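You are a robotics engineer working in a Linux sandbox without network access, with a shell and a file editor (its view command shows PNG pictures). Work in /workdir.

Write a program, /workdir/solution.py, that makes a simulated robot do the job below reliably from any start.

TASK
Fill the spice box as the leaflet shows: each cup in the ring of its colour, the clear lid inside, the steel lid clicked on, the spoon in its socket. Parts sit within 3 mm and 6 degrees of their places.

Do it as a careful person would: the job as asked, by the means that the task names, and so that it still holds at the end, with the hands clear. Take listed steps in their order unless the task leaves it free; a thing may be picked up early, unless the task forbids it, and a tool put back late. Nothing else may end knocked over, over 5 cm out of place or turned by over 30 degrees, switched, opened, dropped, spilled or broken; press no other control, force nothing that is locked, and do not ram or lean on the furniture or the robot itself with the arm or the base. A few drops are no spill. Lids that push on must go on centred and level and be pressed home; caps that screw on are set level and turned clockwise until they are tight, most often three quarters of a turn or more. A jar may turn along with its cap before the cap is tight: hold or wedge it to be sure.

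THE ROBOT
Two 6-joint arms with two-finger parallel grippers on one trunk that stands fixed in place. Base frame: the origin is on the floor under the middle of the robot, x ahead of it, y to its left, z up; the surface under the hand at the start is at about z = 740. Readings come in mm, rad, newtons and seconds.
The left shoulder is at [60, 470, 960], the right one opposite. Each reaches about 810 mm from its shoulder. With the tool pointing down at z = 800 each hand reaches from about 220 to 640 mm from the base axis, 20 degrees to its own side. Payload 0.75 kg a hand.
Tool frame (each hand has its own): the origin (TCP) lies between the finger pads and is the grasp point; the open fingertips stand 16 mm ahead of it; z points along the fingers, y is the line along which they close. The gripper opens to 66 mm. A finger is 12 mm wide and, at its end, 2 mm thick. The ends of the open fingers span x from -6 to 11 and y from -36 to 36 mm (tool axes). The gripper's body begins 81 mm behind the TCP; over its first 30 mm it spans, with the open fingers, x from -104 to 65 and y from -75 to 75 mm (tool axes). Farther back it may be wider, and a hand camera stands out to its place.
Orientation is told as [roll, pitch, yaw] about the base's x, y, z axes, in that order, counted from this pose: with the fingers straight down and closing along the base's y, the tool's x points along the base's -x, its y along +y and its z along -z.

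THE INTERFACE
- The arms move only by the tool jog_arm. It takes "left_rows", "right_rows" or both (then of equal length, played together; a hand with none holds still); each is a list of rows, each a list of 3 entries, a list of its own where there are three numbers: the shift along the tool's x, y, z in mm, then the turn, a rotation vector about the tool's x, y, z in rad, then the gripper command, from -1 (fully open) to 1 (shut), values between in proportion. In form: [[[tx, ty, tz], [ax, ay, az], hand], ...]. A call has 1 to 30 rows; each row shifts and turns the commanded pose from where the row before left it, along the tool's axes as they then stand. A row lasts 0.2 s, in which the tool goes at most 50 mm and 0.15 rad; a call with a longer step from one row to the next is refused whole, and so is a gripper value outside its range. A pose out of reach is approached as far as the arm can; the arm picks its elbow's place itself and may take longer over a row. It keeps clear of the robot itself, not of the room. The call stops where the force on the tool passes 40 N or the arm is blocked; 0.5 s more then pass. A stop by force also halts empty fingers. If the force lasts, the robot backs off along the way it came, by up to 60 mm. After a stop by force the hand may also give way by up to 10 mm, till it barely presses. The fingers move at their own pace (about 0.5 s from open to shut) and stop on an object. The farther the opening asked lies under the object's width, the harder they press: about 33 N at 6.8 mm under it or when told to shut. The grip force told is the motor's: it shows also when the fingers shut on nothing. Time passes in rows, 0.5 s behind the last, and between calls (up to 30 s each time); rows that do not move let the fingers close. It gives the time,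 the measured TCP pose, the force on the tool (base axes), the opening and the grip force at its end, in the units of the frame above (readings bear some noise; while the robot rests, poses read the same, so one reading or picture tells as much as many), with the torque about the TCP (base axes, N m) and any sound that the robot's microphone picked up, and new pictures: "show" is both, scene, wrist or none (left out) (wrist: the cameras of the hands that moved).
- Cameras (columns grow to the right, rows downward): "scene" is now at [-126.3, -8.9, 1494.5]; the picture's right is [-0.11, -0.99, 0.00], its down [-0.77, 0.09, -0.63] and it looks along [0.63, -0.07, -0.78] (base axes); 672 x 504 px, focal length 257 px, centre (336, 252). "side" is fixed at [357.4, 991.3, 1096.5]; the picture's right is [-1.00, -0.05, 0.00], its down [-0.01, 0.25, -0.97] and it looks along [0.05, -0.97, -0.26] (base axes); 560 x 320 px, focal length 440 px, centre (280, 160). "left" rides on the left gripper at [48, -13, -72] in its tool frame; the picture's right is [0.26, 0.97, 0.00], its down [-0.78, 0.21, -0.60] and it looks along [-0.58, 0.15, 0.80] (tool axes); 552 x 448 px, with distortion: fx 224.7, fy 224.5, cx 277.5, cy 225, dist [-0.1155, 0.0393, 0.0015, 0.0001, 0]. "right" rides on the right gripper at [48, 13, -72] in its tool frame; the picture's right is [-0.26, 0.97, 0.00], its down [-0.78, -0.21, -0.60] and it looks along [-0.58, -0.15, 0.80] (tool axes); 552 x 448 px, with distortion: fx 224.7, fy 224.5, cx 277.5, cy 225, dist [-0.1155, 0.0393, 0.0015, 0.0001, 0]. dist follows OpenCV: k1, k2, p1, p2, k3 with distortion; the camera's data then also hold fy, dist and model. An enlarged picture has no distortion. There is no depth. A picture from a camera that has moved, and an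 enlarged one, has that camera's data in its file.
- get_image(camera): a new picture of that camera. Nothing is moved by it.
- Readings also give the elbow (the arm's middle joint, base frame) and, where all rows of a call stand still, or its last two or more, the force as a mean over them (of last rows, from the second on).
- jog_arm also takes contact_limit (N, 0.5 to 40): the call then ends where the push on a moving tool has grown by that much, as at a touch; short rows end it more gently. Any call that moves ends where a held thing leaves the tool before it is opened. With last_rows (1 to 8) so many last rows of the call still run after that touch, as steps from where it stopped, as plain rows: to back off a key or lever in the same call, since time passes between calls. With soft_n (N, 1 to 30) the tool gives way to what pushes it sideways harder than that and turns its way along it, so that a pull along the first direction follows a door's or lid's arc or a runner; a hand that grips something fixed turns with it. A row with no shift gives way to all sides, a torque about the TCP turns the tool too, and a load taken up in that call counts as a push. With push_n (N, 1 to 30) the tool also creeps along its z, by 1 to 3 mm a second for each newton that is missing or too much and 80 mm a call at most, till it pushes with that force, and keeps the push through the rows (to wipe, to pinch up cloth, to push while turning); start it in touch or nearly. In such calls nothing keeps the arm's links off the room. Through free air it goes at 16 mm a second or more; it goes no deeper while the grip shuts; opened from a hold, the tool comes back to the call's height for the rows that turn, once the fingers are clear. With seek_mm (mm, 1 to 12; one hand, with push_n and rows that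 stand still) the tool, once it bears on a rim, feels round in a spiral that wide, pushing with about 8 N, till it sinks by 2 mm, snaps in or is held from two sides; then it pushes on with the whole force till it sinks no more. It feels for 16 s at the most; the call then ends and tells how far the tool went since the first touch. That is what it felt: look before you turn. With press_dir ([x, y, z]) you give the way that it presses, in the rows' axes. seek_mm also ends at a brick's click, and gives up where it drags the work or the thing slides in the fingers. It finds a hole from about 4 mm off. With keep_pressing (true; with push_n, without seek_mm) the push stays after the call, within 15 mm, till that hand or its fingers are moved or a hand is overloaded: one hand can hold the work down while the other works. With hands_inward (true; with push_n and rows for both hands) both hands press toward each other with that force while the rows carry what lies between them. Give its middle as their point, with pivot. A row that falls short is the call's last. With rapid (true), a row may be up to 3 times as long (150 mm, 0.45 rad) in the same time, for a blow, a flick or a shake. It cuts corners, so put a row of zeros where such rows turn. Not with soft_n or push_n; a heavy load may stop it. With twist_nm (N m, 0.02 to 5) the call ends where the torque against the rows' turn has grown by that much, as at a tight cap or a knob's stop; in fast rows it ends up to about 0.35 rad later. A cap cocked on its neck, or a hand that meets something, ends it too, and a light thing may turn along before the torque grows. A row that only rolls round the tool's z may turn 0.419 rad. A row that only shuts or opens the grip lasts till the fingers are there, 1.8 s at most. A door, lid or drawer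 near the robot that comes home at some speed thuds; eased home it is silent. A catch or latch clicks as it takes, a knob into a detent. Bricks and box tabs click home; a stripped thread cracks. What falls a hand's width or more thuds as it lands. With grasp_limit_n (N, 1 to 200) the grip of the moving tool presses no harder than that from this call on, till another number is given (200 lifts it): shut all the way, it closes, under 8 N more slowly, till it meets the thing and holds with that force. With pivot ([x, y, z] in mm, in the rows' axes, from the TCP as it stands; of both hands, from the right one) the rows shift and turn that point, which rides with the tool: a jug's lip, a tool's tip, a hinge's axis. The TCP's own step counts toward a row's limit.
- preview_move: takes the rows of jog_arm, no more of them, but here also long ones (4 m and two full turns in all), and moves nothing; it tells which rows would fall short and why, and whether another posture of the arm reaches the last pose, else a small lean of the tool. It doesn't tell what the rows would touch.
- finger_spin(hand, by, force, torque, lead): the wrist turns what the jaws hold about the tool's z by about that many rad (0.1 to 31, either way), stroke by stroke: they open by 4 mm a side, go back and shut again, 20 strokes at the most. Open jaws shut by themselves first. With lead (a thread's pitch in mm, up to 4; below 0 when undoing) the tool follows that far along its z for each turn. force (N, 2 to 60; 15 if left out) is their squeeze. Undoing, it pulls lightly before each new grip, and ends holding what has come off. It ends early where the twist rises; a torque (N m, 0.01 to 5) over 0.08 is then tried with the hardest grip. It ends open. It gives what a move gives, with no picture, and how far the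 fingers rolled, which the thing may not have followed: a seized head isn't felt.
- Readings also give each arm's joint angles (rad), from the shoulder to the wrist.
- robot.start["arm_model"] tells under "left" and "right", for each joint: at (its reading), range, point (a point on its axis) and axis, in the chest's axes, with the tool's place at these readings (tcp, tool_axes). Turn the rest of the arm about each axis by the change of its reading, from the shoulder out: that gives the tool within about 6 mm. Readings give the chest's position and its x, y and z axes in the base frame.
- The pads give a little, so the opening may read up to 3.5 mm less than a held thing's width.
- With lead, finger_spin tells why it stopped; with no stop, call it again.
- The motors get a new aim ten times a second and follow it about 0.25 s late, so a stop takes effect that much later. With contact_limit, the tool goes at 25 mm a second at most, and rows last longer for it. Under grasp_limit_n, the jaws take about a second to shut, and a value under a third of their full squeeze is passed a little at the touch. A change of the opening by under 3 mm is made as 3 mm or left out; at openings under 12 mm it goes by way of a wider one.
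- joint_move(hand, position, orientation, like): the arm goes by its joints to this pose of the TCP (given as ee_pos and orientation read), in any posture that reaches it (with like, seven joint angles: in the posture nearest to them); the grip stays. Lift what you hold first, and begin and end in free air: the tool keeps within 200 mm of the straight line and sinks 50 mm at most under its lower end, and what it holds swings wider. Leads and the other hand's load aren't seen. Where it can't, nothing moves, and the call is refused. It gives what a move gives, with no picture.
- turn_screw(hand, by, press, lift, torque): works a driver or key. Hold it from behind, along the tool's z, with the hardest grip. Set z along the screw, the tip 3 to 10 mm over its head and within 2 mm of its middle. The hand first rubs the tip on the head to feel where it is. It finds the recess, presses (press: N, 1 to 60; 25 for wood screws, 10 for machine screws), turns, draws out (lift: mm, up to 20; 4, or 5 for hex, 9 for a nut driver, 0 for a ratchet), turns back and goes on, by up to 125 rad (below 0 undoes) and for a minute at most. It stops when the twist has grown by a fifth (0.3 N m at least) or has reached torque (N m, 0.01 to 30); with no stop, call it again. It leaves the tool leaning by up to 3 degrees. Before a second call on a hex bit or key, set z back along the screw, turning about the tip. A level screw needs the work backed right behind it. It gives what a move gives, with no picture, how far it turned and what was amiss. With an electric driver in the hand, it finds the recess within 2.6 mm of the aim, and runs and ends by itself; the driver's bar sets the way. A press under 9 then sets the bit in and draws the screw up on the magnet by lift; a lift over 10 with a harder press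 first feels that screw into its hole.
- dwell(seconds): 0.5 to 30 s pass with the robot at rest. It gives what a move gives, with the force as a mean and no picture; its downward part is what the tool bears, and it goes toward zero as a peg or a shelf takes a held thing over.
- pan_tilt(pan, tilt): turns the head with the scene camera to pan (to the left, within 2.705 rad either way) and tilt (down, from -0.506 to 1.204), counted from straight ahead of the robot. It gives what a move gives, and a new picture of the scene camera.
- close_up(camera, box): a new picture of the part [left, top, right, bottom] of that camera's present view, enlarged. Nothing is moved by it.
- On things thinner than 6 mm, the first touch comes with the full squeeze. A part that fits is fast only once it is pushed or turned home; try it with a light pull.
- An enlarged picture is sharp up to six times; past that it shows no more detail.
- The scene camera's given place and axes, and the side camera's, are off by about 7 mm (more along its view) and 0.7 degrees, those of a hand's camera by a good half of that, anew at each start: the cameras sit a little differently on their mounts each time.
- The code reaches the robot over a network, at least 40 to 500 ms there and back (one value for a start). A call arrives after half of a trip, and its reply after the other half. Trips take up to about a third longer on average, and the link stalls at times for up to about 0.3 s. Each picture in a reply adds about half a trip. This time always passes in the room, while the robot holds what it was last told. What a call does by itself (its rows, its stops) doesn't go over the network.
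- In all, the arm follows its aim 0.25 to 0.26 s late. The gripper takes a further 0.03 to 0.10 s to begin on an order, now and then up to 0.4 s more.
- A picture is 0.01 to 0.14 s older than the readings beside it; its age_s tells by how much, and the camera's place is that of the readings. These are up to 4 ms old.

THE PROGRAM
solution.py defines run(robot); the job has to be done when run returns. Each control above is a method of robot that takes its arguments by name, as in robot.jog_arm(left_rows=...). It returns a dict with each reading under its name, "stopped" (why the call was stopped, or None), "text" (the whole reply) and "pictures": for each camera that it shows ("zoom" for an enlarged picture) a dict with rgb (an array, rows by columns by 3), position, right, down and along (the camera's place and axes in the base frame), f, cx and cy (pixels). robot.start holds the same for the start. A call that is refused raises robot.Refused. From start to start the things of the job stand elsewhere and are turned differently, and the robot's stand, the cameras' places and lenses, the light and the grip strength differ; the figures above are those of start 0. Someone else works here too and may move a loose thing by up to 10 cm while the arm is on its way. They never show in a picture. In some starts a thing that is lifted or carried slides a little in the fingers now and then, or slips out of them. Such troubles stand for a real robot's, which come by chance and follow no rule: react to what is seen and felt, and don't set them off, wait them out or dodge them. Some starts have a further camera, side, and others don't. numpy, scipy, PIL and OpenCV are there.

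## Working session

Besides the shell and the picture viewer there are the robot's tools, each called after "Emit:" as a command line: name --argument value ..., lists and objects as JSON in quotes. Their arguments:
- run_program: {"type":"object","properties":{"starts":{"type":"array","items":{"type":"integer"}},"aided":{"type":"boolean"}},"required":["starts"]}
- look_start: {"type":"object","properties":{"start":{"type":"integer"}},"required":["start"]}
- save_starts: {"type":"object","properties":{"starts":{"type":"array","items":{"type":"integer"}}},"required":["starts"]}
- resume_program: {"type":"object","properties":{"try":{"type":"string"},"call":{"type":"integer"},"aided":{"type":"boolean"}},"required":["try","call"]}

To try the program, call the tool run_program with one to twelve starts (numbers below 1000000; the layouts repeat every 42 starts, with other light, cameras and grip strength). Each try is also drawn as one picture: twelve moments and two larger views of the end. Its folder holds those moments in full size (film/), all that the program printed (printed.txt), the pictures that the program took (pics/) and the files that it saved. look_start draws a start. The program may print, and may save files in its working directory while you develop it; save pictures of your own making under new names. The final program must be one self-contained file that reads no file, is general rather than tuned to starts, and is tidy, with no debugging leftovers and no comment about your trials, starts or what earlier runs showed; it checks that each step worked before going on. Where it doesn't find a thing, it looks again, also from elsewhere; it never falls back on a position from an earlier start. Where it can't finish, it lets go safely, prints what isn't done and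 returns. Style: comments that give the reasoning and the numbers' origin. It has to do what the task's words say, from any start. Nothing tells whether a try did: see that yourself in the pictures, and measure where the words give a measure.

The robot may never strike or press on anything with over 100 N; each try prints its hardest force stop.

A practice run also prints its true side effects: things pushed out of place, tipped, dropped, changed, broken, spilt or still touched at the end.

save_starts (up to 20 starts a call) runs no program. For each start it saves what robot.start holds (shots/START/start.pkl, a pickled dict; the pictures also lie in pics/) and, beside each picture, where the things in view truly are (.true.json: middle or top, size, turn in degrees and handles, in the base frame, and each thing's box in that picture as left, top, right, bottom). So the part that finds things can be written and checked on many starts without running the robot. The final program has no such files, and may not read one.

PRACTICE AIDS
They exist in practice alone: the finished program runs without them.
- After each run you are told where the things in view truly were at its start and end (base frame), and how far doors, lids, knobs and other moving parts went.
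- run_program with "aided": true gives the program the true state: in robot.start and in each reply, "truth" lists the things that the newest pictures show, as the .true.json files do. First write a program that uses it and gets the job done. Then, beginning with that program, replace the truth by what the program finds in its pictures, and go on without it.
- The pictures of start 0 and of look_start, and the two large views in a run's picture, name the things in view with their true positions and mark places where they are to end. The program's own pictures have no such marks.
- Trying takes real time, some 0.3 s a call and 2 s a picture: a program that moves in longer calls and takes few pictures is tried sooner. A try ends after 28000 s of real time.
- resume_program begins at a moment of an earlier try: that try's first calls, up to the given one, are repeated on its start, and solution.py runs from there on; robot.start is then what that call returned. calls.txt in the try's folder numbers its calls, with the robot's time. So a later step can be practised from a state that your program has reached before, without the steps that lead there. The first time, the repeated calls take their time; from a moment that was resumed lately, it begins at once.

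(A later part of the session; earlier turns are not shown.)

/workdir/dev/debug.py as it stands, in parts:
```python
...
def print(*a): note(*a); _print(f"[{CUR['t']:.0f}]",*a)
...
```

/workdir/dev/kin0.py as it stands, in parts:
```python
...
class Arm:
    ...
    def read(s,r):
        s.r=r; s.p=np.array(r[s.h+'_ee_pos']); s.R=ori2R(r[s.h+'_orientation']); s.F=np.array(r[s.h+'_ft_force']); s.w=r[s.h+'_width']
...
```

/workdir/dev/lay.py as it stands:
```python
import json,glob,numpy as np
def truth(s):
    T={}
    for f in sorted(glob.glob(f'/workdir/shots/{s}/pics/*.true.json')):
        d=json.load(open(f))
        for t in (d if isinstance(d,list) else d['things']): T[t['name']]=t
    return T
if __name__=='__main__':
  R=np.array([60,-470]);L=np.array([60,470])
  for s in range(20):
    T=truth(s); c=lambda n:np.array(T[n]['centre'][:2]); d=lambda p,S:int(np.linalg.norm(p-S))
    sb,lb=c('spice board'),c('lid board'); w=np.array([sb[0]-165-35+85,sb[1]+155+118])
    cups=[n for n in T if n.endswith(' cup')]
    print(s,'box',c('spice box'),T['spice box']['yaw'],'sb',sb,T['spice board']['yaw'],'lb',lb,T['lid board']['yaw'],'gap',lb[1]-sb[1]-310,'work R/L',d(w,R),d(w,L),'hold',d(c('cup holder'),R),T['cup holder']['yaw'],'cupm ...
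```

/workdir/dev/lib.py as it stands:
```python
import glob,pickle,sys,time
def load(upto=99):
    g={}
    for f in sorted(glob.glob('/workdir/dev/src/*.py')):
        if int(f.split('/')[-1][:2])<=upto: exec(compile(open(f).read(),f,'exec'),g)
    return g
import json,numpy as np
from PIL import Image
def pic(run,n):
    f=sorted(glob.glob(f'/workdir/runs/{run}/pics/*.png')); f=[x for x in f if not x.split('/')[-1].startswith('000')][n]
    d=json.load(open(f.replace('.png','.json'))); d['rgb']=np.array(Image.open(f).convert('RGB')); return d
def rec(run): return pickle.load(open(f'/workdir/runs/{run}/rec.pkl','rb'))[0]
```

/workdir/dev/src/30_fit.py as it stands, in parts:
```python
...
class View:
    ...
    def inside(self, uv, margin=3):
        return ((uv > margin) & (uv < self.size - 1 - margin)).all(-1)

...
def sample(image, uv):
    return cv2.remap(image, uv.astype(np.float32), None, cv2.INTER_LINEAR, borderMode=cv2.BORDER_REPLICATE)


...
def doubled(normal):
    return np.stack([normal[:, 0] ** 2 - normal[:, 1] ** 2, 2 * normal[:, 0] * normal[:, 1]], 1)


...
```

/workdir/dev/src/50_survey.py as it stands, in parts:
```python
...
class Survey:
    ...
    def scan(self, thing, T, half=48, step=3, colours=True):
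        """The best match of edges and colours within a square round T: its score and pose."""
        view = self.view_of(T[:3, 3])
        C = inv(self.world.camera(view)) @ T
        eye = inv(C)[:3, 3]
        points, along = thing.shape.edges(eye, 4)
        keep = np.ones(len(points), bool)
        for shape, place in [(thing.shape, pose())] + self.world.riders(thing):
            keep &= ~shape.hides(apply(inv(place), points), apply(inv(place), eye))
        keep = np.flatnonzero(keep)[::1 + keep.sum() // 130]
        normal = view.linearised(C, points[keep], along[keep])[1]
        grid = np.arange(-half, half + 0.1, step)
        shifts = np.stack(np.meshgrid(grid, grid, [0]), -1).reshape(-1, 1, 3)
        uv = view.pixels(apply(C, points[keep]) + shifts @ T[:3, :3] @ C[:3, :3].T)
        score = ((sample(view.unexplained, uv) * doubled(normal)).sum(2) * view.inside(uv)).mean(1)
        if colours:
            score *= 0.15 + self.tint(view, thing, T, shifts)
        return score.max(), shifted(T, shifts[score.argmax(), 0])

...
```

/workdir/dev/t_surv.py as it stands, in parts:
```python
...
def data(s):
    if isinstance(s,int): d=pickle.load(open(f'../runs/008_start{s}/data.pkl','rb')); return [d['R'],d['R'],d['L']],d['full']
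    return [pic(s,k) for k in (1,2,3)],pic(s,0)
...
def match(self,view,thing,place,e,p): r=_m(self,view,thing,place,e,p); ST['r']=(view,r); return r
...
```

```bash
cd /workdir; ls runs; ls runs/012_start16 | head -30; ls shots; cat dev/a.txt dev/b.txt; cat runs/012_start16/log.txt | head -80
```

```text
002_start0
003_start0
004_start0
005_start0
006_start0
007_start0
007_start14
008_start0
008_start1
008_start10
008_start12
008_start13
008_start15
008_start16
008_start3
008_start4
008_start6
008_start7
008_start8
009_start0
010_start0
011_start13
011_start16
011_start2
011_start3
011_start4
011_start8
012_start10
012_start12
012_start16
012_start5
calls.txt
film
film.png
log.txt
pics
printed.txt
rec.pkl
solution.py
v001.png
v002.png
v003.png
v004.png
v005.png
v006.png
v007.png
v008.png
v009.png
v010.png
v011.png
v012.png
v013.png
v014.png
v015.png
v016.png
v017.png
v018.png
v019.png
v020.png
v021.png
v022.png
0
1
10
11
12
13
14
15
16
17
18
19
2
3
4
5
6
7
8
9
6 righ 81/60/63 x-|left 85/76/71 x-|box 71/73/59 x42/40/28|hold 88/91/71 x-|stee 74/98/58 x-|clea 78/100/35 x-|spoo 83/94/54 x59/58/21|salt 79/95/50 x56/95/19|fenn 73/83/47 x-|must 80/92/51 x41/26/24|chil - x70/40/39L WRONG [-400.   48.    1.] t62/57|turm 86/77/62 x-|rock 85/91/51 x-|cumi 82/96/54 x- 57s
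15 righ 85/67/65 x-|left 84/76/73 x-|box 67/80/60 x40/40/31|hold 77/82/71 x- t5/5|stee 72/99/62 x22/82/13|clea 77/100/34 x25/86/16|spoo 86/93/55 x49/52/23|salt 77/95/51 x37/59/24|fenn 72/85/50 x-|must 76/97/59 x-|chil 76/76/44 x-|turm 64/40/43L x68/40/41L WRONG [  3. 160.   8.] t61/90|rock 70/91/53 x-|cumi 88/94/54 x- 54s
1 righ 84/62/64 x-|left 85/76/72 x-|box 71/76/61 x40/40/30|hold 82/80/66 x- t7/7|stee 74/99/60 x-|clea 78/100/35 x30/85/18|spoo 86/86/52 x67/28/22|salt 82/93/51 x34/69/20|fenn 80/81/47 x-|must 75/88/52 x42/45/21|chil 86/76/47 x-|turm 77/78/62 x60/29/20|rock 80/95/49 x35/35/22|cumi 62/81/43 x- t15/23 25s
7 righ 79/68/49 x-|left 85/76/68 x-|box 71/81/56 x42/40/29|hold 85/88/69 x- t5/5|stee 73/98/55 x-|clea 78/100/31 x30/84/14|spoo 88/93/51 x-|salt 82/97/49 x35/73/19|fenn 78/83/43 x-|must 81/88/36 x-|chil 85/70/46 x-|turm 85/72/48 x-|rock 79/86/47 x35/33/19|cumi 74/90/47 x- t19/20 26s
011_start8 righ 81/73/59 x-|left 84/76/72 x-|box 69/85/65 x38/40/26|hold 87/66/71 x- t4/4|stee 75/99/59 x45/40/13|clea 83/100/41 x29/80/18|spoo - x86/94/58|salt 81/97/52 x36/88/25|fenn 77/86/51 x-|must 82/96/48 x-|chil 88/81/57 x-|turm 82/74/53 x46/30/19|rock 78/91/48 x31/34/13|cumi 84/93/56 x- 28s
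011_start13 righ 82/49/70 x-|left 82/73/73 x-|box 66/81/63 x35/40/28|hold 84/77/72 x-|stee 68/99/61 x-|clea 79/99/34 x-|spoo 82/87/55 x48/35/22|salt 72/90/49 x40/96/16|fenn 81/79/47 x-|must 74/90/44 x-|chil 82/79/49 x-|turm 77/67/60 x-|rock 77/88/48 x-|cumi 77/93/56 x- 28s
011_start2 righ 88/76/68 x-|left 83/75/73 x-|box 68/82/65 x36/40/30|hold 85/84/74 x- t5/5|stee 71/99/62 x-|clea 82/100/39 x33/74/17|spoo 88/89/58 x51/59/23|salt 75/94/49 x-|fenn 73/78/45 x-|must 78/85/53 x-|chil 80/80/52 x-|turm 81/71/61 x42/29/16|rock 83/91/52 x-|cumi 83/91/56 x- 26s
0 righ 80/60/67 x-|left 84/75/72 x-|box 68/85/59 x38/40/32|hold 85/87/70 x-|stee 72/99/62 x-|clea 75/100/33 x30/86/14|spoo 85/94/54 x51/65/22|salt 77/95/50 x47/93/17|fenn 78/83/47 x-|must 73/88/45 x-|chil 72/71/44 x-|turm 82/75/49 x-|rock 72/96/44 x28/34/13|cumi 80/89/45 x- 26s
[4] survey right board:[ 546 -263  740]y0 left board:[556 312 740]y-6 box:[591  34 740]y0 holder:[ 638 -367  749]y176 steel lid:[633 365 749] clear lid:[472 255 749] spoon block:[ 411 -139  749]y0 salt:[ 496 -218  749] fennel:[ 487 -295  749] mustard:[ 417 -214  749] chilli:[ 661 -141  749] turmeric:[ 413 -402  749] rock salt:[ 562 -141  749] cumin:[ 594 -202  749] spoon:[ 411 -139  749]y0
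[4] > slide_box
[4] > calibrate left
[33] v5 l steel lid  True 0.65  205 [ 5.2  3.   5.4  2.   0.  -1.3]
[33] v5 l clear lid  True 0.56  121 [ 1.8 -0.1 -4.8  0.7 -0.8  0.1]
[33] v5 l left board  True 0.92  92 [ 1.   0.5 -1.9  0.4  0.   0.1]
[33] v5 l box  False 0.49  25 [ 0.4 -0.7  2.3 -0.2  0.   0.1]
[37] v6 l box  True 0.57  259 [ 0.8 -1.4 -0.7 -0.1 -0.3  0. ]
[37] v6 l steel lid  True 0.66  88 [-0.8 -1.2  2.5  0.3 -0.1 -0.1]
[37] v6 l left board  True 0.93  49 [-0.1 -0.2  0.3  0.1  0.   0. ]
[42] v7 l steel lid  True 0.63  209 [-1.1  0.6  0.7 -0.  -0.2 -0.1]
[42] v7 l left board  True 0.92  77 [ 0.2  0.3 -0.8 -0.   0.  -0.1]
[42] v7 l clear lid  True 0.56  112 [-0.6  0.   0.7  0.1  0.  -0. ]
[47] v8 l box  True 0.60/0.60  333 [ 1.2  1.4  0.2  0.3 -0.1 -0.1]
[57] slid left 5.76 0.44 [13.   1.1  6.2] [7.3, -6.4, -2.4] None
[64] survey right board:[ 546 -268  740]y0 left board:[557 306 740]y-6 box:[440  16 740]y3 holder:[ 638 -372  749]y176 steel lid:[633 359 749] clear lid:[473 249 749] spoon block:[ 411 -144  749]y0 salt:[ 497 -224  749] fennel:[ 487 -301  749] mustard:[ 417 -220  749] chilli:[ 661 -147  749] turmeric:[ 413 -407  749] rock salt:[ 562 -147  749] cumin:[ 594 -208  749] spoon:[ 411 -144  749]y0
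[64] plan steel lid 3.89 left 18.00
[72] v12 l box  True 0.68/0.69  252 [ 0.3  0.8 -0.8  0.  -0.1 -0.1]
[72] > pick left steel lid
[77] v13 l steel lid  True 0.71/0.72  161 [ 1.5 -1.8  1.5 -0.2 -0.2  0.1]
[79] v14 l steel lid  True 0.73/0.73  152 [ 0.1  0.2 -0.   0.  -0.2 -0. ]
[83] v15 l steel lid HELD True 0.76/0.76  124 [ 0.4  0.   0.1 -0.3 -1.5  0. ]
[83] > insert left
[88] v16 l steel lid HELD True 0.72/0.72  127 [ 0.1 -0.1 -0.  -0.  -0.1 -0. ]
[91] v18 l steel lid HELD True 0.74/0.74  127 [ 0. -0. -0. -0. -0.  0.]
[93] mouth [-0.  -0.5  5.6]
[95] down [0.9 0.1 2. ] [-4.0, 4.2, 5.8]
[96] press 10 [ 1.9 -1.4  1.4] [-3.0, 2.5, 13.6] None []
[97] press 20 [ 2.5 -1.6  0.4] [-7.6, 9.5, 19.3] None []
[98] SOUND heard: snap
[98] press 35 [ 4.8 -4.2 -4.1] [-10.0, 12.0, 25.6] None []
[99] STOP left stopped in row 2 (left hand): the force on the tool passed its limit at 43 N (the readings are from after the stop); the commanded pose is now the measured one
[99] press 50 [ 6.8 -7.7 -3.8] [0.1, -1.3, 1.9] stopped in row 2 (left hand): the force on the tool passed its limit at 43 N (the readings are from after the stop); the commanded pose is now the measured one []
[107] v23 s box  True 0.35/0.85 MOVED 182 [ 5.9 -8.   2.7 -0.   0.3  0.3]
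[107] survey box:[450   9 741]y4 steel lid:[450   8 788]
[107] plan spoon 3.41 right 10.00
[107] > pick right spoon
[107] > calibrate right
[114] v26 r holder  True 0.81  199 [ 2.5 -3.9  3.4 -1.3 -1.9 -2.1]
[114] v26 r box  True 0.79  66 [-3.6 -0.1  9.3  1.2  0.2  0.6]
[114] v26 r steel lid  True 0.56  77 [ 0.6 -0.6 -1.6  0.1 -0.2  0. ]
[114] v26 r right board  True 0.93  80 [ 0.1  0.1 -1.8 -0.5  0.3 -0.3]
[118] v27 r steel lid  True 0.65  165 [-0.8  1.  -1.  -0.2  0.2  0.1]
[118] v27 r box  True 0.90  42 [ 0.4  1.3 -0.3 -0.1 -0.1  0.4]
[118] v27 r right board  True 0.98  47 [-0.4  0.   0.6 -0.2  0.  -0.2]
[123] v28 r holder  True 0.81  447 [ 0.2 -0.9 -0.9 -0.  -0.2 -0.1]
[123] v28 r right board  True 0.99  54 [ 0.5 -0.7 -1.7 -0.1 -0.1 -0.1]
[130] v29 r spoon  True 0.74/0.66  46 [-0.8  2.7  0.   1.2 -0.7  0.3]
[131] v30 r spoon  True 0.89/0.89  68 [-0.3  1.3 -0.6  0.1  0.   0. ]
[135] v31 r spoon HELD True 0.89/0.91  88 [ 1.4  0.8 -1.5 -1.6 -0.5  1. ]
[135] > insert right
[138] v32 r spoon HELD True 0.91/0.93  85 [-0.2 -0.6  1.1 -0.   0.1 -0.6]
[138] v33 r box  True 0.75/0.75  82 [-0.3 -1.1  1.2 -0.2  0.1 -0.1]
[143] v34 r spoon HELD True 0.92/0.92  83 [-0.2 -0.4  0.8  0.3  0.1 -0.1]
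[143] v35 r box  True 0.77/0.77  79 [-0.3 -1.1  1.6  0.1 -0.  -0. ]
[146] mouth [ 0.  -0.1  2.7]
[148] down [2.1 0.9 0.4] [0.8, 0.3, 5.5]
[157] survey right board:[ 543 -271  740]y-0 box:[446   7 742]y4 holder:[ 635 -377  748]y176 steel lid:[446   6 788] spoon block:[ 409 -145  749]y-0 salt:[ 493 -226  749] fennel:[ 483 -303  749] mustard:[ 414 -221  749] chilli:[ 659 -151  749] turmeric:[ 407 -408  749] rock salt:[ 560 -150  749] cumin:[ 590 -211  749] spoon:[ 453 -100  750]y4
[157] > slide_box
[165] v39 l box  True 0.77/0.79  51 [ 0.4  0.4 -0.5  0.   0.1  0.3]
[174] slid left 5.50 0.31 [-25.6 -20.9   2.6] [-11.9, 5.9, 5.1] None
[181] survey box:[554  26 740]y10 steel lid:[554  26 786] spoon:[574 -79 748]y10
[181] > slide_box
[190] v43 l box  True 0.87/0.87  45 [-2.1 -0.   2.5 -0.1 -0.  -0. ]
[197] slid left 5.50 0.44 [-11.9 -17.9   7.8] [-12.8, 7.4, 4.4] None
[204] survey box:[563  26 740]y13 steel lid:[563  26 786] spoon:[588 -78 748]y13
[204] right offsets [-1.2 -0.4  0.7  1.5  0.8 -3. ] mount [ 3.5 -3.1 -3.9]
[204] left offsets [ 0.6  0.2 -0.5 -2.8 -0.1  0.4] mount [ 4.5  0.9 -1.8]
[204] real s 312.88
```

View /workdir/start0/pics/000_scene.png

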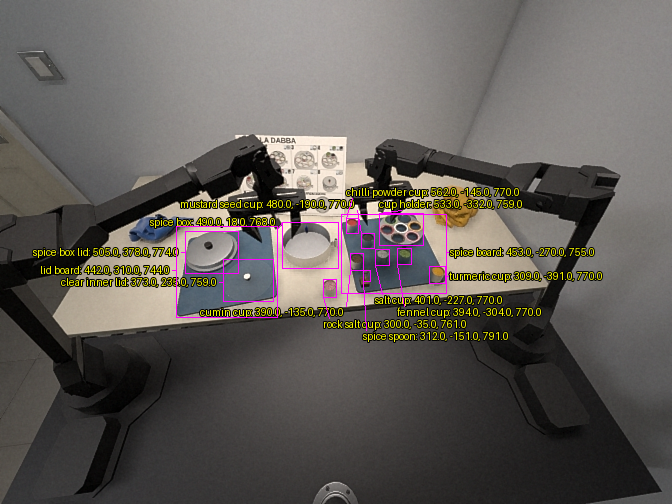

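```bash
cd /workdir/dev; cat mont.py; python3 -c "
import lay
for s,n in ((6,'chilli powder cup'),(8,'spice spoon'),(15,'turmeric cup'),(1,'cumin cup'),(7,'cumin cup')):
    print(s,lay.truth(s)[n])
"; ls ../runs/008_start6 ../runs/008_start6/pics ../shots/6/pics; cat ../runs/011_start8/log.txt | head -1
```

```text
import sys
from PIL import Image, ImageDraw
# usage: mont.py out cols scale files...
out,cols,sc=sys.argv[1],int(sys.argv[2]),float(sys.argv[3]); fs=sys.argv[4:]
ims=[Image.open(f).convert('RGB') for f in fs]
w=int(max(i.width for i in ims)*sc); h=int(max(i.height for i in ims)*sc)
o=Image.new('RGB',(w*cols,h*((len(ims)+cols-1)//cols)))
for k,im in enumerate(ims):
    im=im.resize((int(im.width*sc),int(im.height*sc)),Image.LANCZOS); ImageDraw.Draw(im).text((3,3),fs[k].split('/')[-1],fill=(255,255,0))
    o.paste(im,((k%cols)*w,(k//cols)*h))
o.save(out)
6 {'name': 'chilli powder cup', 'centre': [639.0, -198.0, 767.0], 'size': [42.0, 42.0, 43.0], 'yaw': -13.0, 'tilt': 57, 'foot_top_z': [735.0, 799.0], 'box': [215, 137, 234, 156]}
8 {'name': 'spice spoon', 'centre': [315.0, -140.0, 791.0], 'size': [24.0, 6.0, 83.0], 'yaw': -90.0, 'tilt': 0, 'foot_top_z': [749.0, 832.0], 'box': [344, 132, 348, 153]}
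15 {'name': 'turmeric cup', 'centre': [243.0, -383.0, 761.0], 'size': [42.0, 42.0, 43.0], 'yaw': 92.0, 'tilt': 90, 'foot_top_z': [732.0, 789.0], 'box': [335, 141, 348, 153]}
1 {'name': 'cumin cup', 'centre': [272.0, -309.0, 767.0], 'size': [42.0, 42.0, 43.0], 'yaw': -112.0, 'tilt': 23, 'foot_top_z': [736.0, 797.0], 'box': [346, 179, 366, 193]}
7 {'name': 'cumin cup', 'centre': [270.0, -155.0, 766.0], 'size': [42.0, 42.0, 43.0], 'yaw': -90.0, 'tilt': 20, 'foot_top_z': [739.0, 794.0], 'box': [337, 143, 357, 164]}
../runs/008_start6:
calls.txt
data.pkl
film
film.png
pics
printed.txt
solution.py

../runs/008_start6/pics:
000_left.json
000_left.png
000_right.json
000_right.png
000_scene.json
000_scene.png
000_side.json
000_side.png
003_scene.json
003_scene.png
004_zoom.json
004_zoom.png
005_zoom.json
005_zoom.png
006_left.json
006_left.png
007_right.json
007_right.png

../shots/6/pics:
000_left.json
000_left.png
000_left.true.json
000_right.json
000_right.png
000_right.true.json
000_scene.json
000_scene.png
000_scene.true.json
000_side.json
000_side.png
000_side.true.json
[4] survey right board:[ 446 -260  743]y1 left board:[450 312 739]y7 box:[487  35 740]y1 holder:[ 581 -363  747]y-68 steel lid:[511 379 750] clear lid:[381 237 748] spoon block:[ 316 -140  747]y-0 salt:[ 449 -215  749] fennel:[ 387 -342  749] mustard:[ 469 -123  748] chilli:[ 603 -121  745] turmeric:[ 426 -405  746] rock salt:[313 -25 740] cumin:[ 325 -200  748] spoon:[ 316 -140  747]y-0
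```

```bash
cd /workdir/dev; rm -f m.png; python3 - <<'E'
import pickle
from PIL import Image
ims=[]
for s in (6,15):
    d=pickle.load(open(f'../runs/008_start{s}/data.pkl','rb')); ims.append(Image.fromarray(d['R']['rgb']))
    print(d['R']['rgb'].shape, d['R']['f'])
o=Image.new('RGB',(sum(i.width for i in ims),ims[0].height))
x=0
for i in ims: o.paste(i,(x,0)); x+=i.width
o.save('m.png')
E
python3 -c "
import lay
for s in (6,15):
    print({n:t['centre'] for n,t in lay.truth(s).items()})
"
```

```text
(504, 672, 3) 679.7
(504, 672, 3) 679.8
{'spice box': [495.0, 24.0, 768.0], 'cup holder': [544.0, -334.0, 759.0], 'salt cup': [400.0, -220.0, 770.0], 'turmeric cup': [288.0, -363.0, 770.0], 'mustard seed cup': [474.0, -166.0, 770.0], 'fennel cup': [390.0, -297.0, 770.0], 'chilli powder cup': [639.0, -198.0, 767.0], 'cumin cup': [298.0, -52.0, 761.0], 'rock salt cup': [305.0, -211.0, 770.0], 'clear inner lid': [385.0, 243.0, 759.0], 'spice spoon': [315.0, -140.0, 791.0], 'spice box lid': [526.0, 377.0, 774.0], 'spice board': [450.0, -265.0, 755.0], 'lid board': [459.0, 314.0, 744.0], 'spice box leaflet': [767.0, 2.0, 873.0]}
{'spice box': [476.0, 16.0, 768.0], 'cup holder': [572.0, -356.0, 756.0], 'salt cup': [400.0, -220.0, 770.0], 'turmeric cup': [243.0, -383.0, 761.0], 'mustard seed cup': [305.0, -52.0, 761.0], 'fennel cup': [390.0, -297.0, 770.0], 'chilli powder cup': [565.0, -204.0, 770.0], 'cumin cup': [304.0, -210.0, 770.0], 'rock salt cup': [484.0, -155.0, 770.0], 'clear inner lid': [384.0, 230.0, 759.0], 'spice spoon': [315.0, -140.0, 791.0], 'spice box lid': [523.0, 365.0, 774.0], 'lid board': [457.0, 301.0, 744.0], 'spice board': [450.0, -265.0, 755.0]}
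```

View /workdir/dev/m.png

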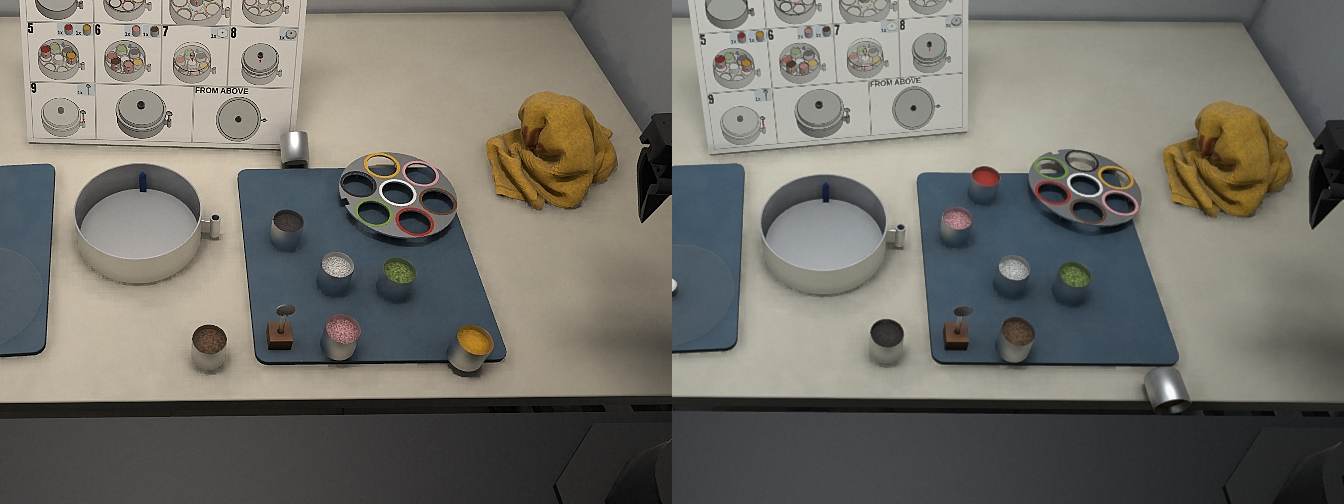

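```bash
cd /workdir/dev; python3 - <<'E'
import re
p='src/50_survey.py'; s=open(p).read()
old="""        score = ((sample(view.unexplained, uv) * doubled(normal)).sum(2) * view.inside(uv)).mean(1)
"""
new="""        match = (sample(view.unexplained, uv) * doubled(normal)).sum(2) * view.inside(uv)
        # Edges of each of three directions have to match, or a long straight edge would pass for much.
        group = (np.arctan2(normal[:, 0], normal[:, 1]) * 3 / np.pi).round() % 3
        means = [match[:, group == k].mean(1) for k in range(3) if (group == k).sum() > 4]
        score = np.sqrt(np.maximum(means, 0)).mean(0) ** 2
"""
assert old in s
open(p,'w').write(s.replace(old,new))
E
(timeout 500 python3 t_surv.py 6 1 0 > a.txt 2>&1 &) ; timeout 500 python3 t_surv.py 15 7 011_start8 > b.txt 2>&1; sleep 5; cat a.txt b.txt
```

```text
6 righ 81/60/62 x-|left 85/76/70 x-|box 71/73/58 x45/40/29|hold 88/91/69 x50/26/35|stee 74/98/58 x-|clea 78/100/35 x-|spoo 83/94/53 x60/56/20|salt 79/95/52 x46/93/14|fenn 72/83/49 x-|must 81/92/53 x43/27/22|chil - x76/40/30L WRONG [  -2. -316.    2.] t53/57|turm 86/77/63 x51/26/16|rock 85/91/50 x38/33/13|cumi 82/96/55 x- 54s
1 righ 83/62/64 x-|left 85/76/72 x-|box 72/76/61 x40/40/31|hold 82/80/65 x- t7/7|stee 74/99/60 x-|clea 78/100/34 x28/84/14|spoo 86/86/51 x51/40/17|salt 82/94/54 x27/77/13|fenn 79/81/48 x-|must 75/88/53 x42/62/19|chil 86/76/47 x-|turm 76/78/63 x-|rock 80/95/50 x27/33/12|cumi 59/81/43 x- t15/23 27s
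0 righ 81/56/64 x-|left 84/75/73 x-|box 68/85/58 x41/40/31|hold 85/87/69 x-|stee 72/99/62 x-|clea 76/100/32 x28/70/12|spoo 86/94/53 x53/66/20|salt 75/95/52 x49/93/19|fenn 78/83/49 x-|must 74/88/47 x-|chil 74/71/42 x-|turm 82/75/48 x-|rock 72/96/44 x32/32/13|cumi 80/89/47 x- 26s
15 righ 85/67/65 x-|left 84/76/73 x-|box 67/80/59 x39/40/31|hold 78/83/70 x- t5/5|stee 72/99/62 x-|clea 77/100/33 x-|spoo 84/93/54 x45/63/25|salt 77/95/54 x39/81/20|fenn 72/85/52 x-|must 76/97/60 x-|chil 77/76/45 x-|turm 64/40/40L x71/40/13L t60/90|rock 71/93/54 x-|cumi 87/94/54 x- 58s
7 righ 80/67/49 x-|left 85/76/68 x-|box 70/81/55 x44/40/28|hold 85/88/68 x- t5/5|stee 73/98/55 x-|clea 78/100/31 x31/89/13|spoo 88/93/51 x62/44/23|salt 82/97/51 x33/84/14|fenn 78/83/46 x-|must 81/88/36 x-|chil 85/70/44 x-|turm 85/72/50 x-|rock 79/86/47 x33/32/13|cumi 73/90/47 x- t19/20 27s
011_start8 righ 79/75/60 x-|left 84/76/72 x-|box 69/84/65 x39/40/28|hold 87/66/70 x- t4/4|stee 76/99/58 x-|clea 82/100/41 x30/80/15|spoo 86/93/57 x49/51/20|salt 82/97/54 x38/88/24|fenn 77/87/52 x-|must 82/96/49 x-|chil 88/81/57 x-|turm 81/74/55 x48/27/13|rock 78/91/48 x-|cumi 85/93/56 x- 28s
```

```bash
cd /workdir; ls runs/011_start16/film; python3 -c "
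from PIL import Image
im=Image.open('runs/011_start16/film.png'); print(im.size)
import pickle
d=pickle.load(open('shots/0/start.pkl','rb'))
print([j['range'] for j in d['arm_model']['right']['joints']] if 'joints' in d['arm_model']['right'] else d['arm_model']['right'])
print(d.keys())
"; grep -h -B3 -A1 "slipped\|does not see" runs/011_*/log.txt | cut -c1-150 | head -70
```

```text
00_0s.png
01_41s.png
02_70s.png
03_96s.png
04_126s.png
05_163s.png
06_209s.png
07_272s.png
08_340s.png
09_403s.png
10_504s.png
11_599s.png
(1280, 1000)
{'at': [0.74037, 0.26128, 0.0, 1.47969, 0.00035, 1.42314, 0.73461], 'range': [[-3.05433, 3.05433], [-1.81514, 1.22173], [0.0, 0.0], [0.03491, 3.10669], [-3.05433, 3.05433], [-1.8326, 2.19911], [-3.05433, 3.05433]], 'point': [[60.0, -470.0, -48.0], [60.0, -470.0, 0.0], [60.0, -470.0, 0.0], [159.7, -378.9, 274.4], [305.2, -246.0, 240.6], [378.0, -179.5, 223.6], [376.2, -181.0, 118.9]], 'axis': [[0.0, 0.0, 1.0], [-0.6745, 0.7383, 0.0], [0.0, 0.0, 0.0], [-0.6745, 0.7383, 0.0], [0.7276, 0.6648, -0.1693], [-0.6745, 0.7383, 0.0003], [-0.0168, -0.0149, -0.9997]], 'slides': [False, False, False, False, False, False, False], 'tcp': [374.7, -182.5, 23.9], 'tool_axes': [[-0.9999, -0.0047, 0.0161], [-0.005, 0.9999, -0.0148], [-0.016, -0.0149, -0.9998]]}
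dict_keys(['stopped', 'text', 't', 'left_ee_pos', 'left_orientation', 'left_ft_force', 'left_wrist_torque', 'left_width', 'left_gripper_force', 'left_joint angles', 'left_elbow', 'right_ee_pos', 'right_orientation', 'right_ft_force', 'right_wrist_torque', 'right_width', 'right_gripper_force', 'right_joint angles', 'right_elbow', 'chest position', 'chest axes', 'head pan, tilt', 'pictures', 'arm_model'])
[129] v25 r holder HELD True 0.55/0.55  416 [ 0.5 -0.1 -1.2 -0.   1.3 -0. ]
[129] > insert right
[134] v26 r holder HELD False 0.45/0.44  369 [-0.1  0.1  0.   0.3 -0.1  0.2]
[134] Trouble: the right hand does not see the holder where it should be.
[134] > recover
--
[182] > insert right
[187] v35 r holder HELD True 0.30/0.51 MOVED 376 [ 1.1 -1.  -1.3 -2.8 -4.2  0. ]
[196] v37 r holder HELD False 0.49/0.49  395 [-0.1 -0.   0.2 -0.1  0.   0. ]
[196] Trouble: the right hand does not see the holder where it should be.
[196] > recover
--
[243] v45 r holder HELD True 0.55/0.55  392 [-0.4 -0.3 -1.3 -0.2  1.1  0. ]
[243] > insert right
[249] v46 r holder HELD False 0.45/0.45  380 [-0.   0.1  0.1  0.1 -0.2  0.1]
[249] Trouble: the right hand does not see the holder where it should be.
[249] > recover
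--
[298] v54 r holder HELD True 0.55/0.55  371 [-0.5 -0.5 -1.  -0.2  0.8 -0.1]
[298] > insert right
[304] v55 r holder HELD False 0.33/0.48  340 [-0.7 -0.3 -1.1 -0.4 -0.4  0.3]
[304] Trouble: the right hand does not see the holder where it should be.
[304] > recover
```

View /workdir/runs/011_start16/film.png

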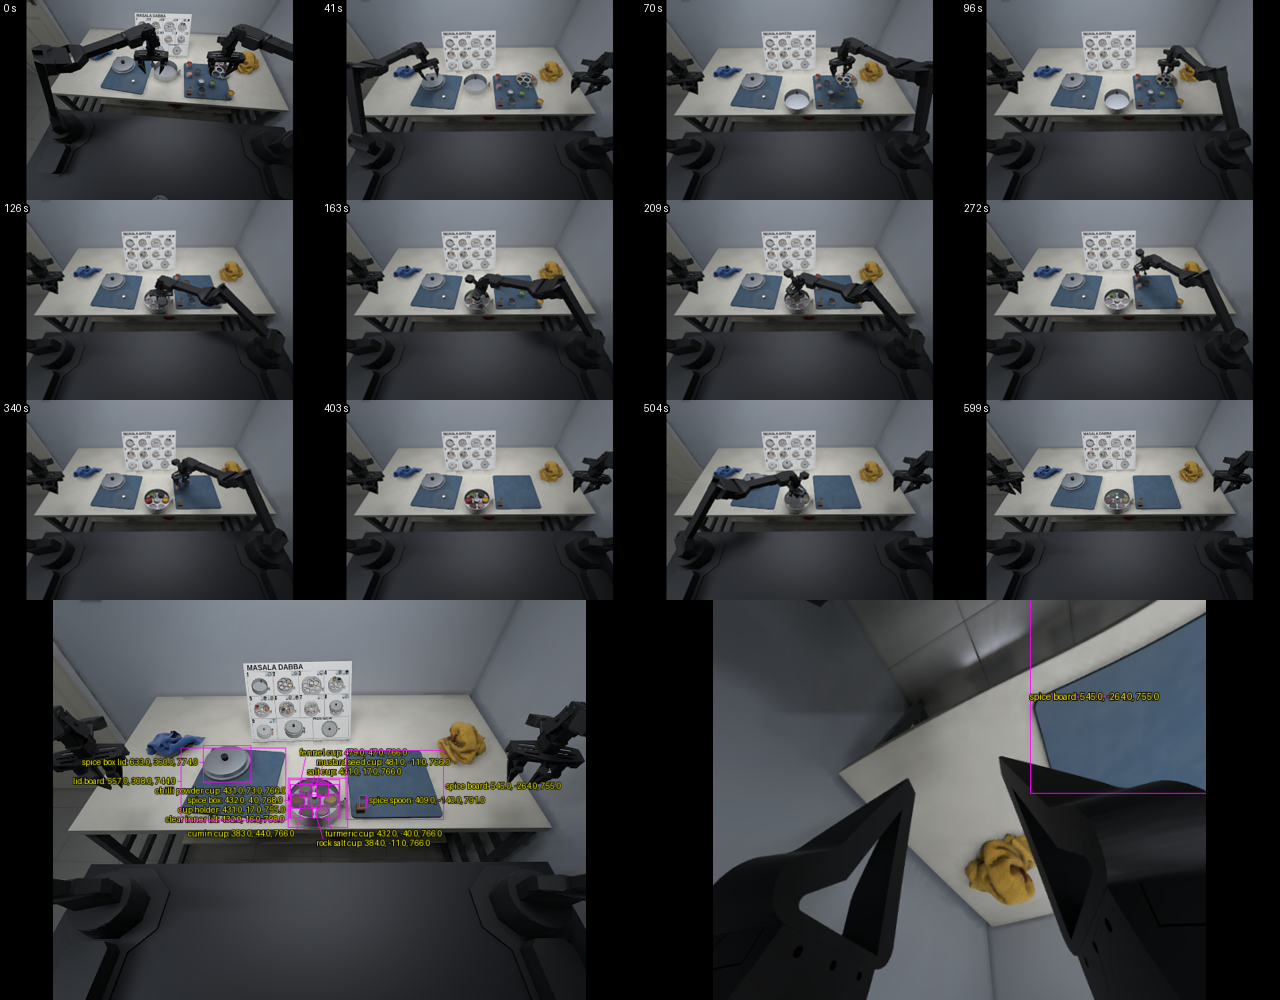

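```bash
cd /workdir; for r in runs/011_start* runs/010_start0; do echo $r; grep -h "Trouble\|SOUND\|MOVED" $r/log.txt | cut -c1-130 | head -14; done
```

```text
runs/011_start13
[60] v11 r cumin HELD True 0.56/0.80 MOVED 275 [ 0.5 -0.2 -0.3 -0.8 -3.   0. ]
[431] Trouble: the salt is nowhere to be seen.
[431] Trouble: the salt is nowhere to be seen.
[431] Trouble: no hand can bring the salt to its place.
[431] Trouble: no hand can bring the salt to its place.
[431] Trouble: the salt is nowhere to be seen.
runs/011_start16
[154] v31 r holder  True 0.37/0.71 MOVED 513 [ 5.4 -0.6 -0.9  0.1  0.1 -0.3]
[242] v51 r holder  True 0.44/0.73 MOVED 256 [ 4.  -2.2 -2.1 -0.3  0.2 -0.4]
[453] Trouble: the clear lid does not go down into its place.
[514] Trouble: the clear lid does not go down into its place.
[532] v131 s cumin  True 0.66/0.75 MOVED 65 [ 0.1 -0.7  0.3 -0.4  0.4 -0. ]
[586] Trouble: the salt is nowhere to be seen.
[586] Trouble: the salt is nowhere to be seen.
[586] Trouble: the salt is nowhere to be seen.
runs/011_start2
[284] v66 s holder  True 0.75/0.84 MOVED 383 [-0.  -0.   1.   0.  -0.4  0.6]
[346] v82 r holder  True 0.45/0.72 MOVED 155 [ 3.9 -4.1 -3.8 -0.1  0.2 -0.4]
[486] Trouble: the salt is nowhere to be seen.
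[486] Trouble: the salt is nowhere to be seen.
[486] Trouble: the salt is nowhere to be seen.
[486] Trouble: the salt is nowhere to be seen.
[486] Trouble: the salt is nowhere to be seen.
runs/011_start3
[373] v100 r salt  True 0.46/0.53 MOVED 104 [-1.  -6.4  6.9  2.8  2.  -0.1]
[376] v101 r salt  True 0.28/0.72 MOVED 184 [ 4.7  7.5 -8.7 -2.1 -3.3 -0. ]
[407] v108 s holder  True 0.75/0.90 MOVED 297 [-0.6 -0.6  0.5 -0.  -0.  -0.4]
[430] v115 l clear lid  True 0.68/0.78 MOVED 113 [-3.   1.2  1.3  0.5 -0.3 -0.1]
[458] Trouble: no hand can bring the salt to its place.
[458] Trouble: no hand can bring the salt to its place.
[458] Trouble: no hand can bring the salt to its place.
[458] Trouble: no hand can bring the salt to its place.
[458] Trouble: no hand can bring the salt to its place.
runs/011_start4
[58] Trouble: the right arm was stopped: stopped in row 5 (right hand): the held thing left the tool; the commanded pose is now th
[62] SOUND heard: thud, thud
[62] v12 s spoon block  True 0.54/0.66 MOVED 75 [ 1.5 -0.2 -1.5 -1.7 -0.3 -2.2]
[134] Trouble: the right hand does not see the holder where it should be.
[187] v35 r holder HELD True 0.30/0.51 MOVED 376 [ 1.1 -1.  -1.3 -2.8 -4.2  0. ]
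[196] Trouble: the right hand does not see the holder where it should be.
[203] v38 r holder HELD True 0.46/0.60 MOVED 398 [ 1.3 -0.7 -0.1 -1.7 -3.8 -0.5]
[249] Trouble: the right hand does not see the holder where it should be.
[304] Trouble: the right hand does not see the holder where it should be.
[311] v56 r holder HELD True 0.42/0.58 MOVED 327 [ 0.8 -0.3 -0.2 -0.7 -3.7 -0.1]
runs/011_start8
[4] Trouble: the clear lid is in the way of the box and cannot be moved.
[4] Trouble: the clear lid is in the way of the box and cannot be moved.
[4] Trouble: the clear lid is in the way of the box and cannot be moved.
[4] Trouble: the clear lid is in the way of the box and cannot be moved.
[4] Trouble: the clear lid is in the way of the box and cannot be moved.
runs/010_start0
[148] Trouble: the right arm was stopped: stopped in row 4 (right hand): the held thing left the tool; the commanded pose is now t
[208] v49 r holder  True 0.32/0.69 MOVED 371 [ 4.4 -3.3 -2.2 -0.2  0.2 -0.5]
[319] v79 r holder  True 0.39/0.68 MOVED 120 [ 3.  -4.  -2.2 -0.1  0.  -0.3]
[388] Trouble: the right arm was stopped: stopped in row 5 (right hand): the held thing left the tool; the commanded pose is now t
[392] Trouble: the cumin is nowhere to be seen.
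[392] Trouble: the cumin is nowhere to be seen.
[392] Trouble: the cumin is nowhere to be seen.
```

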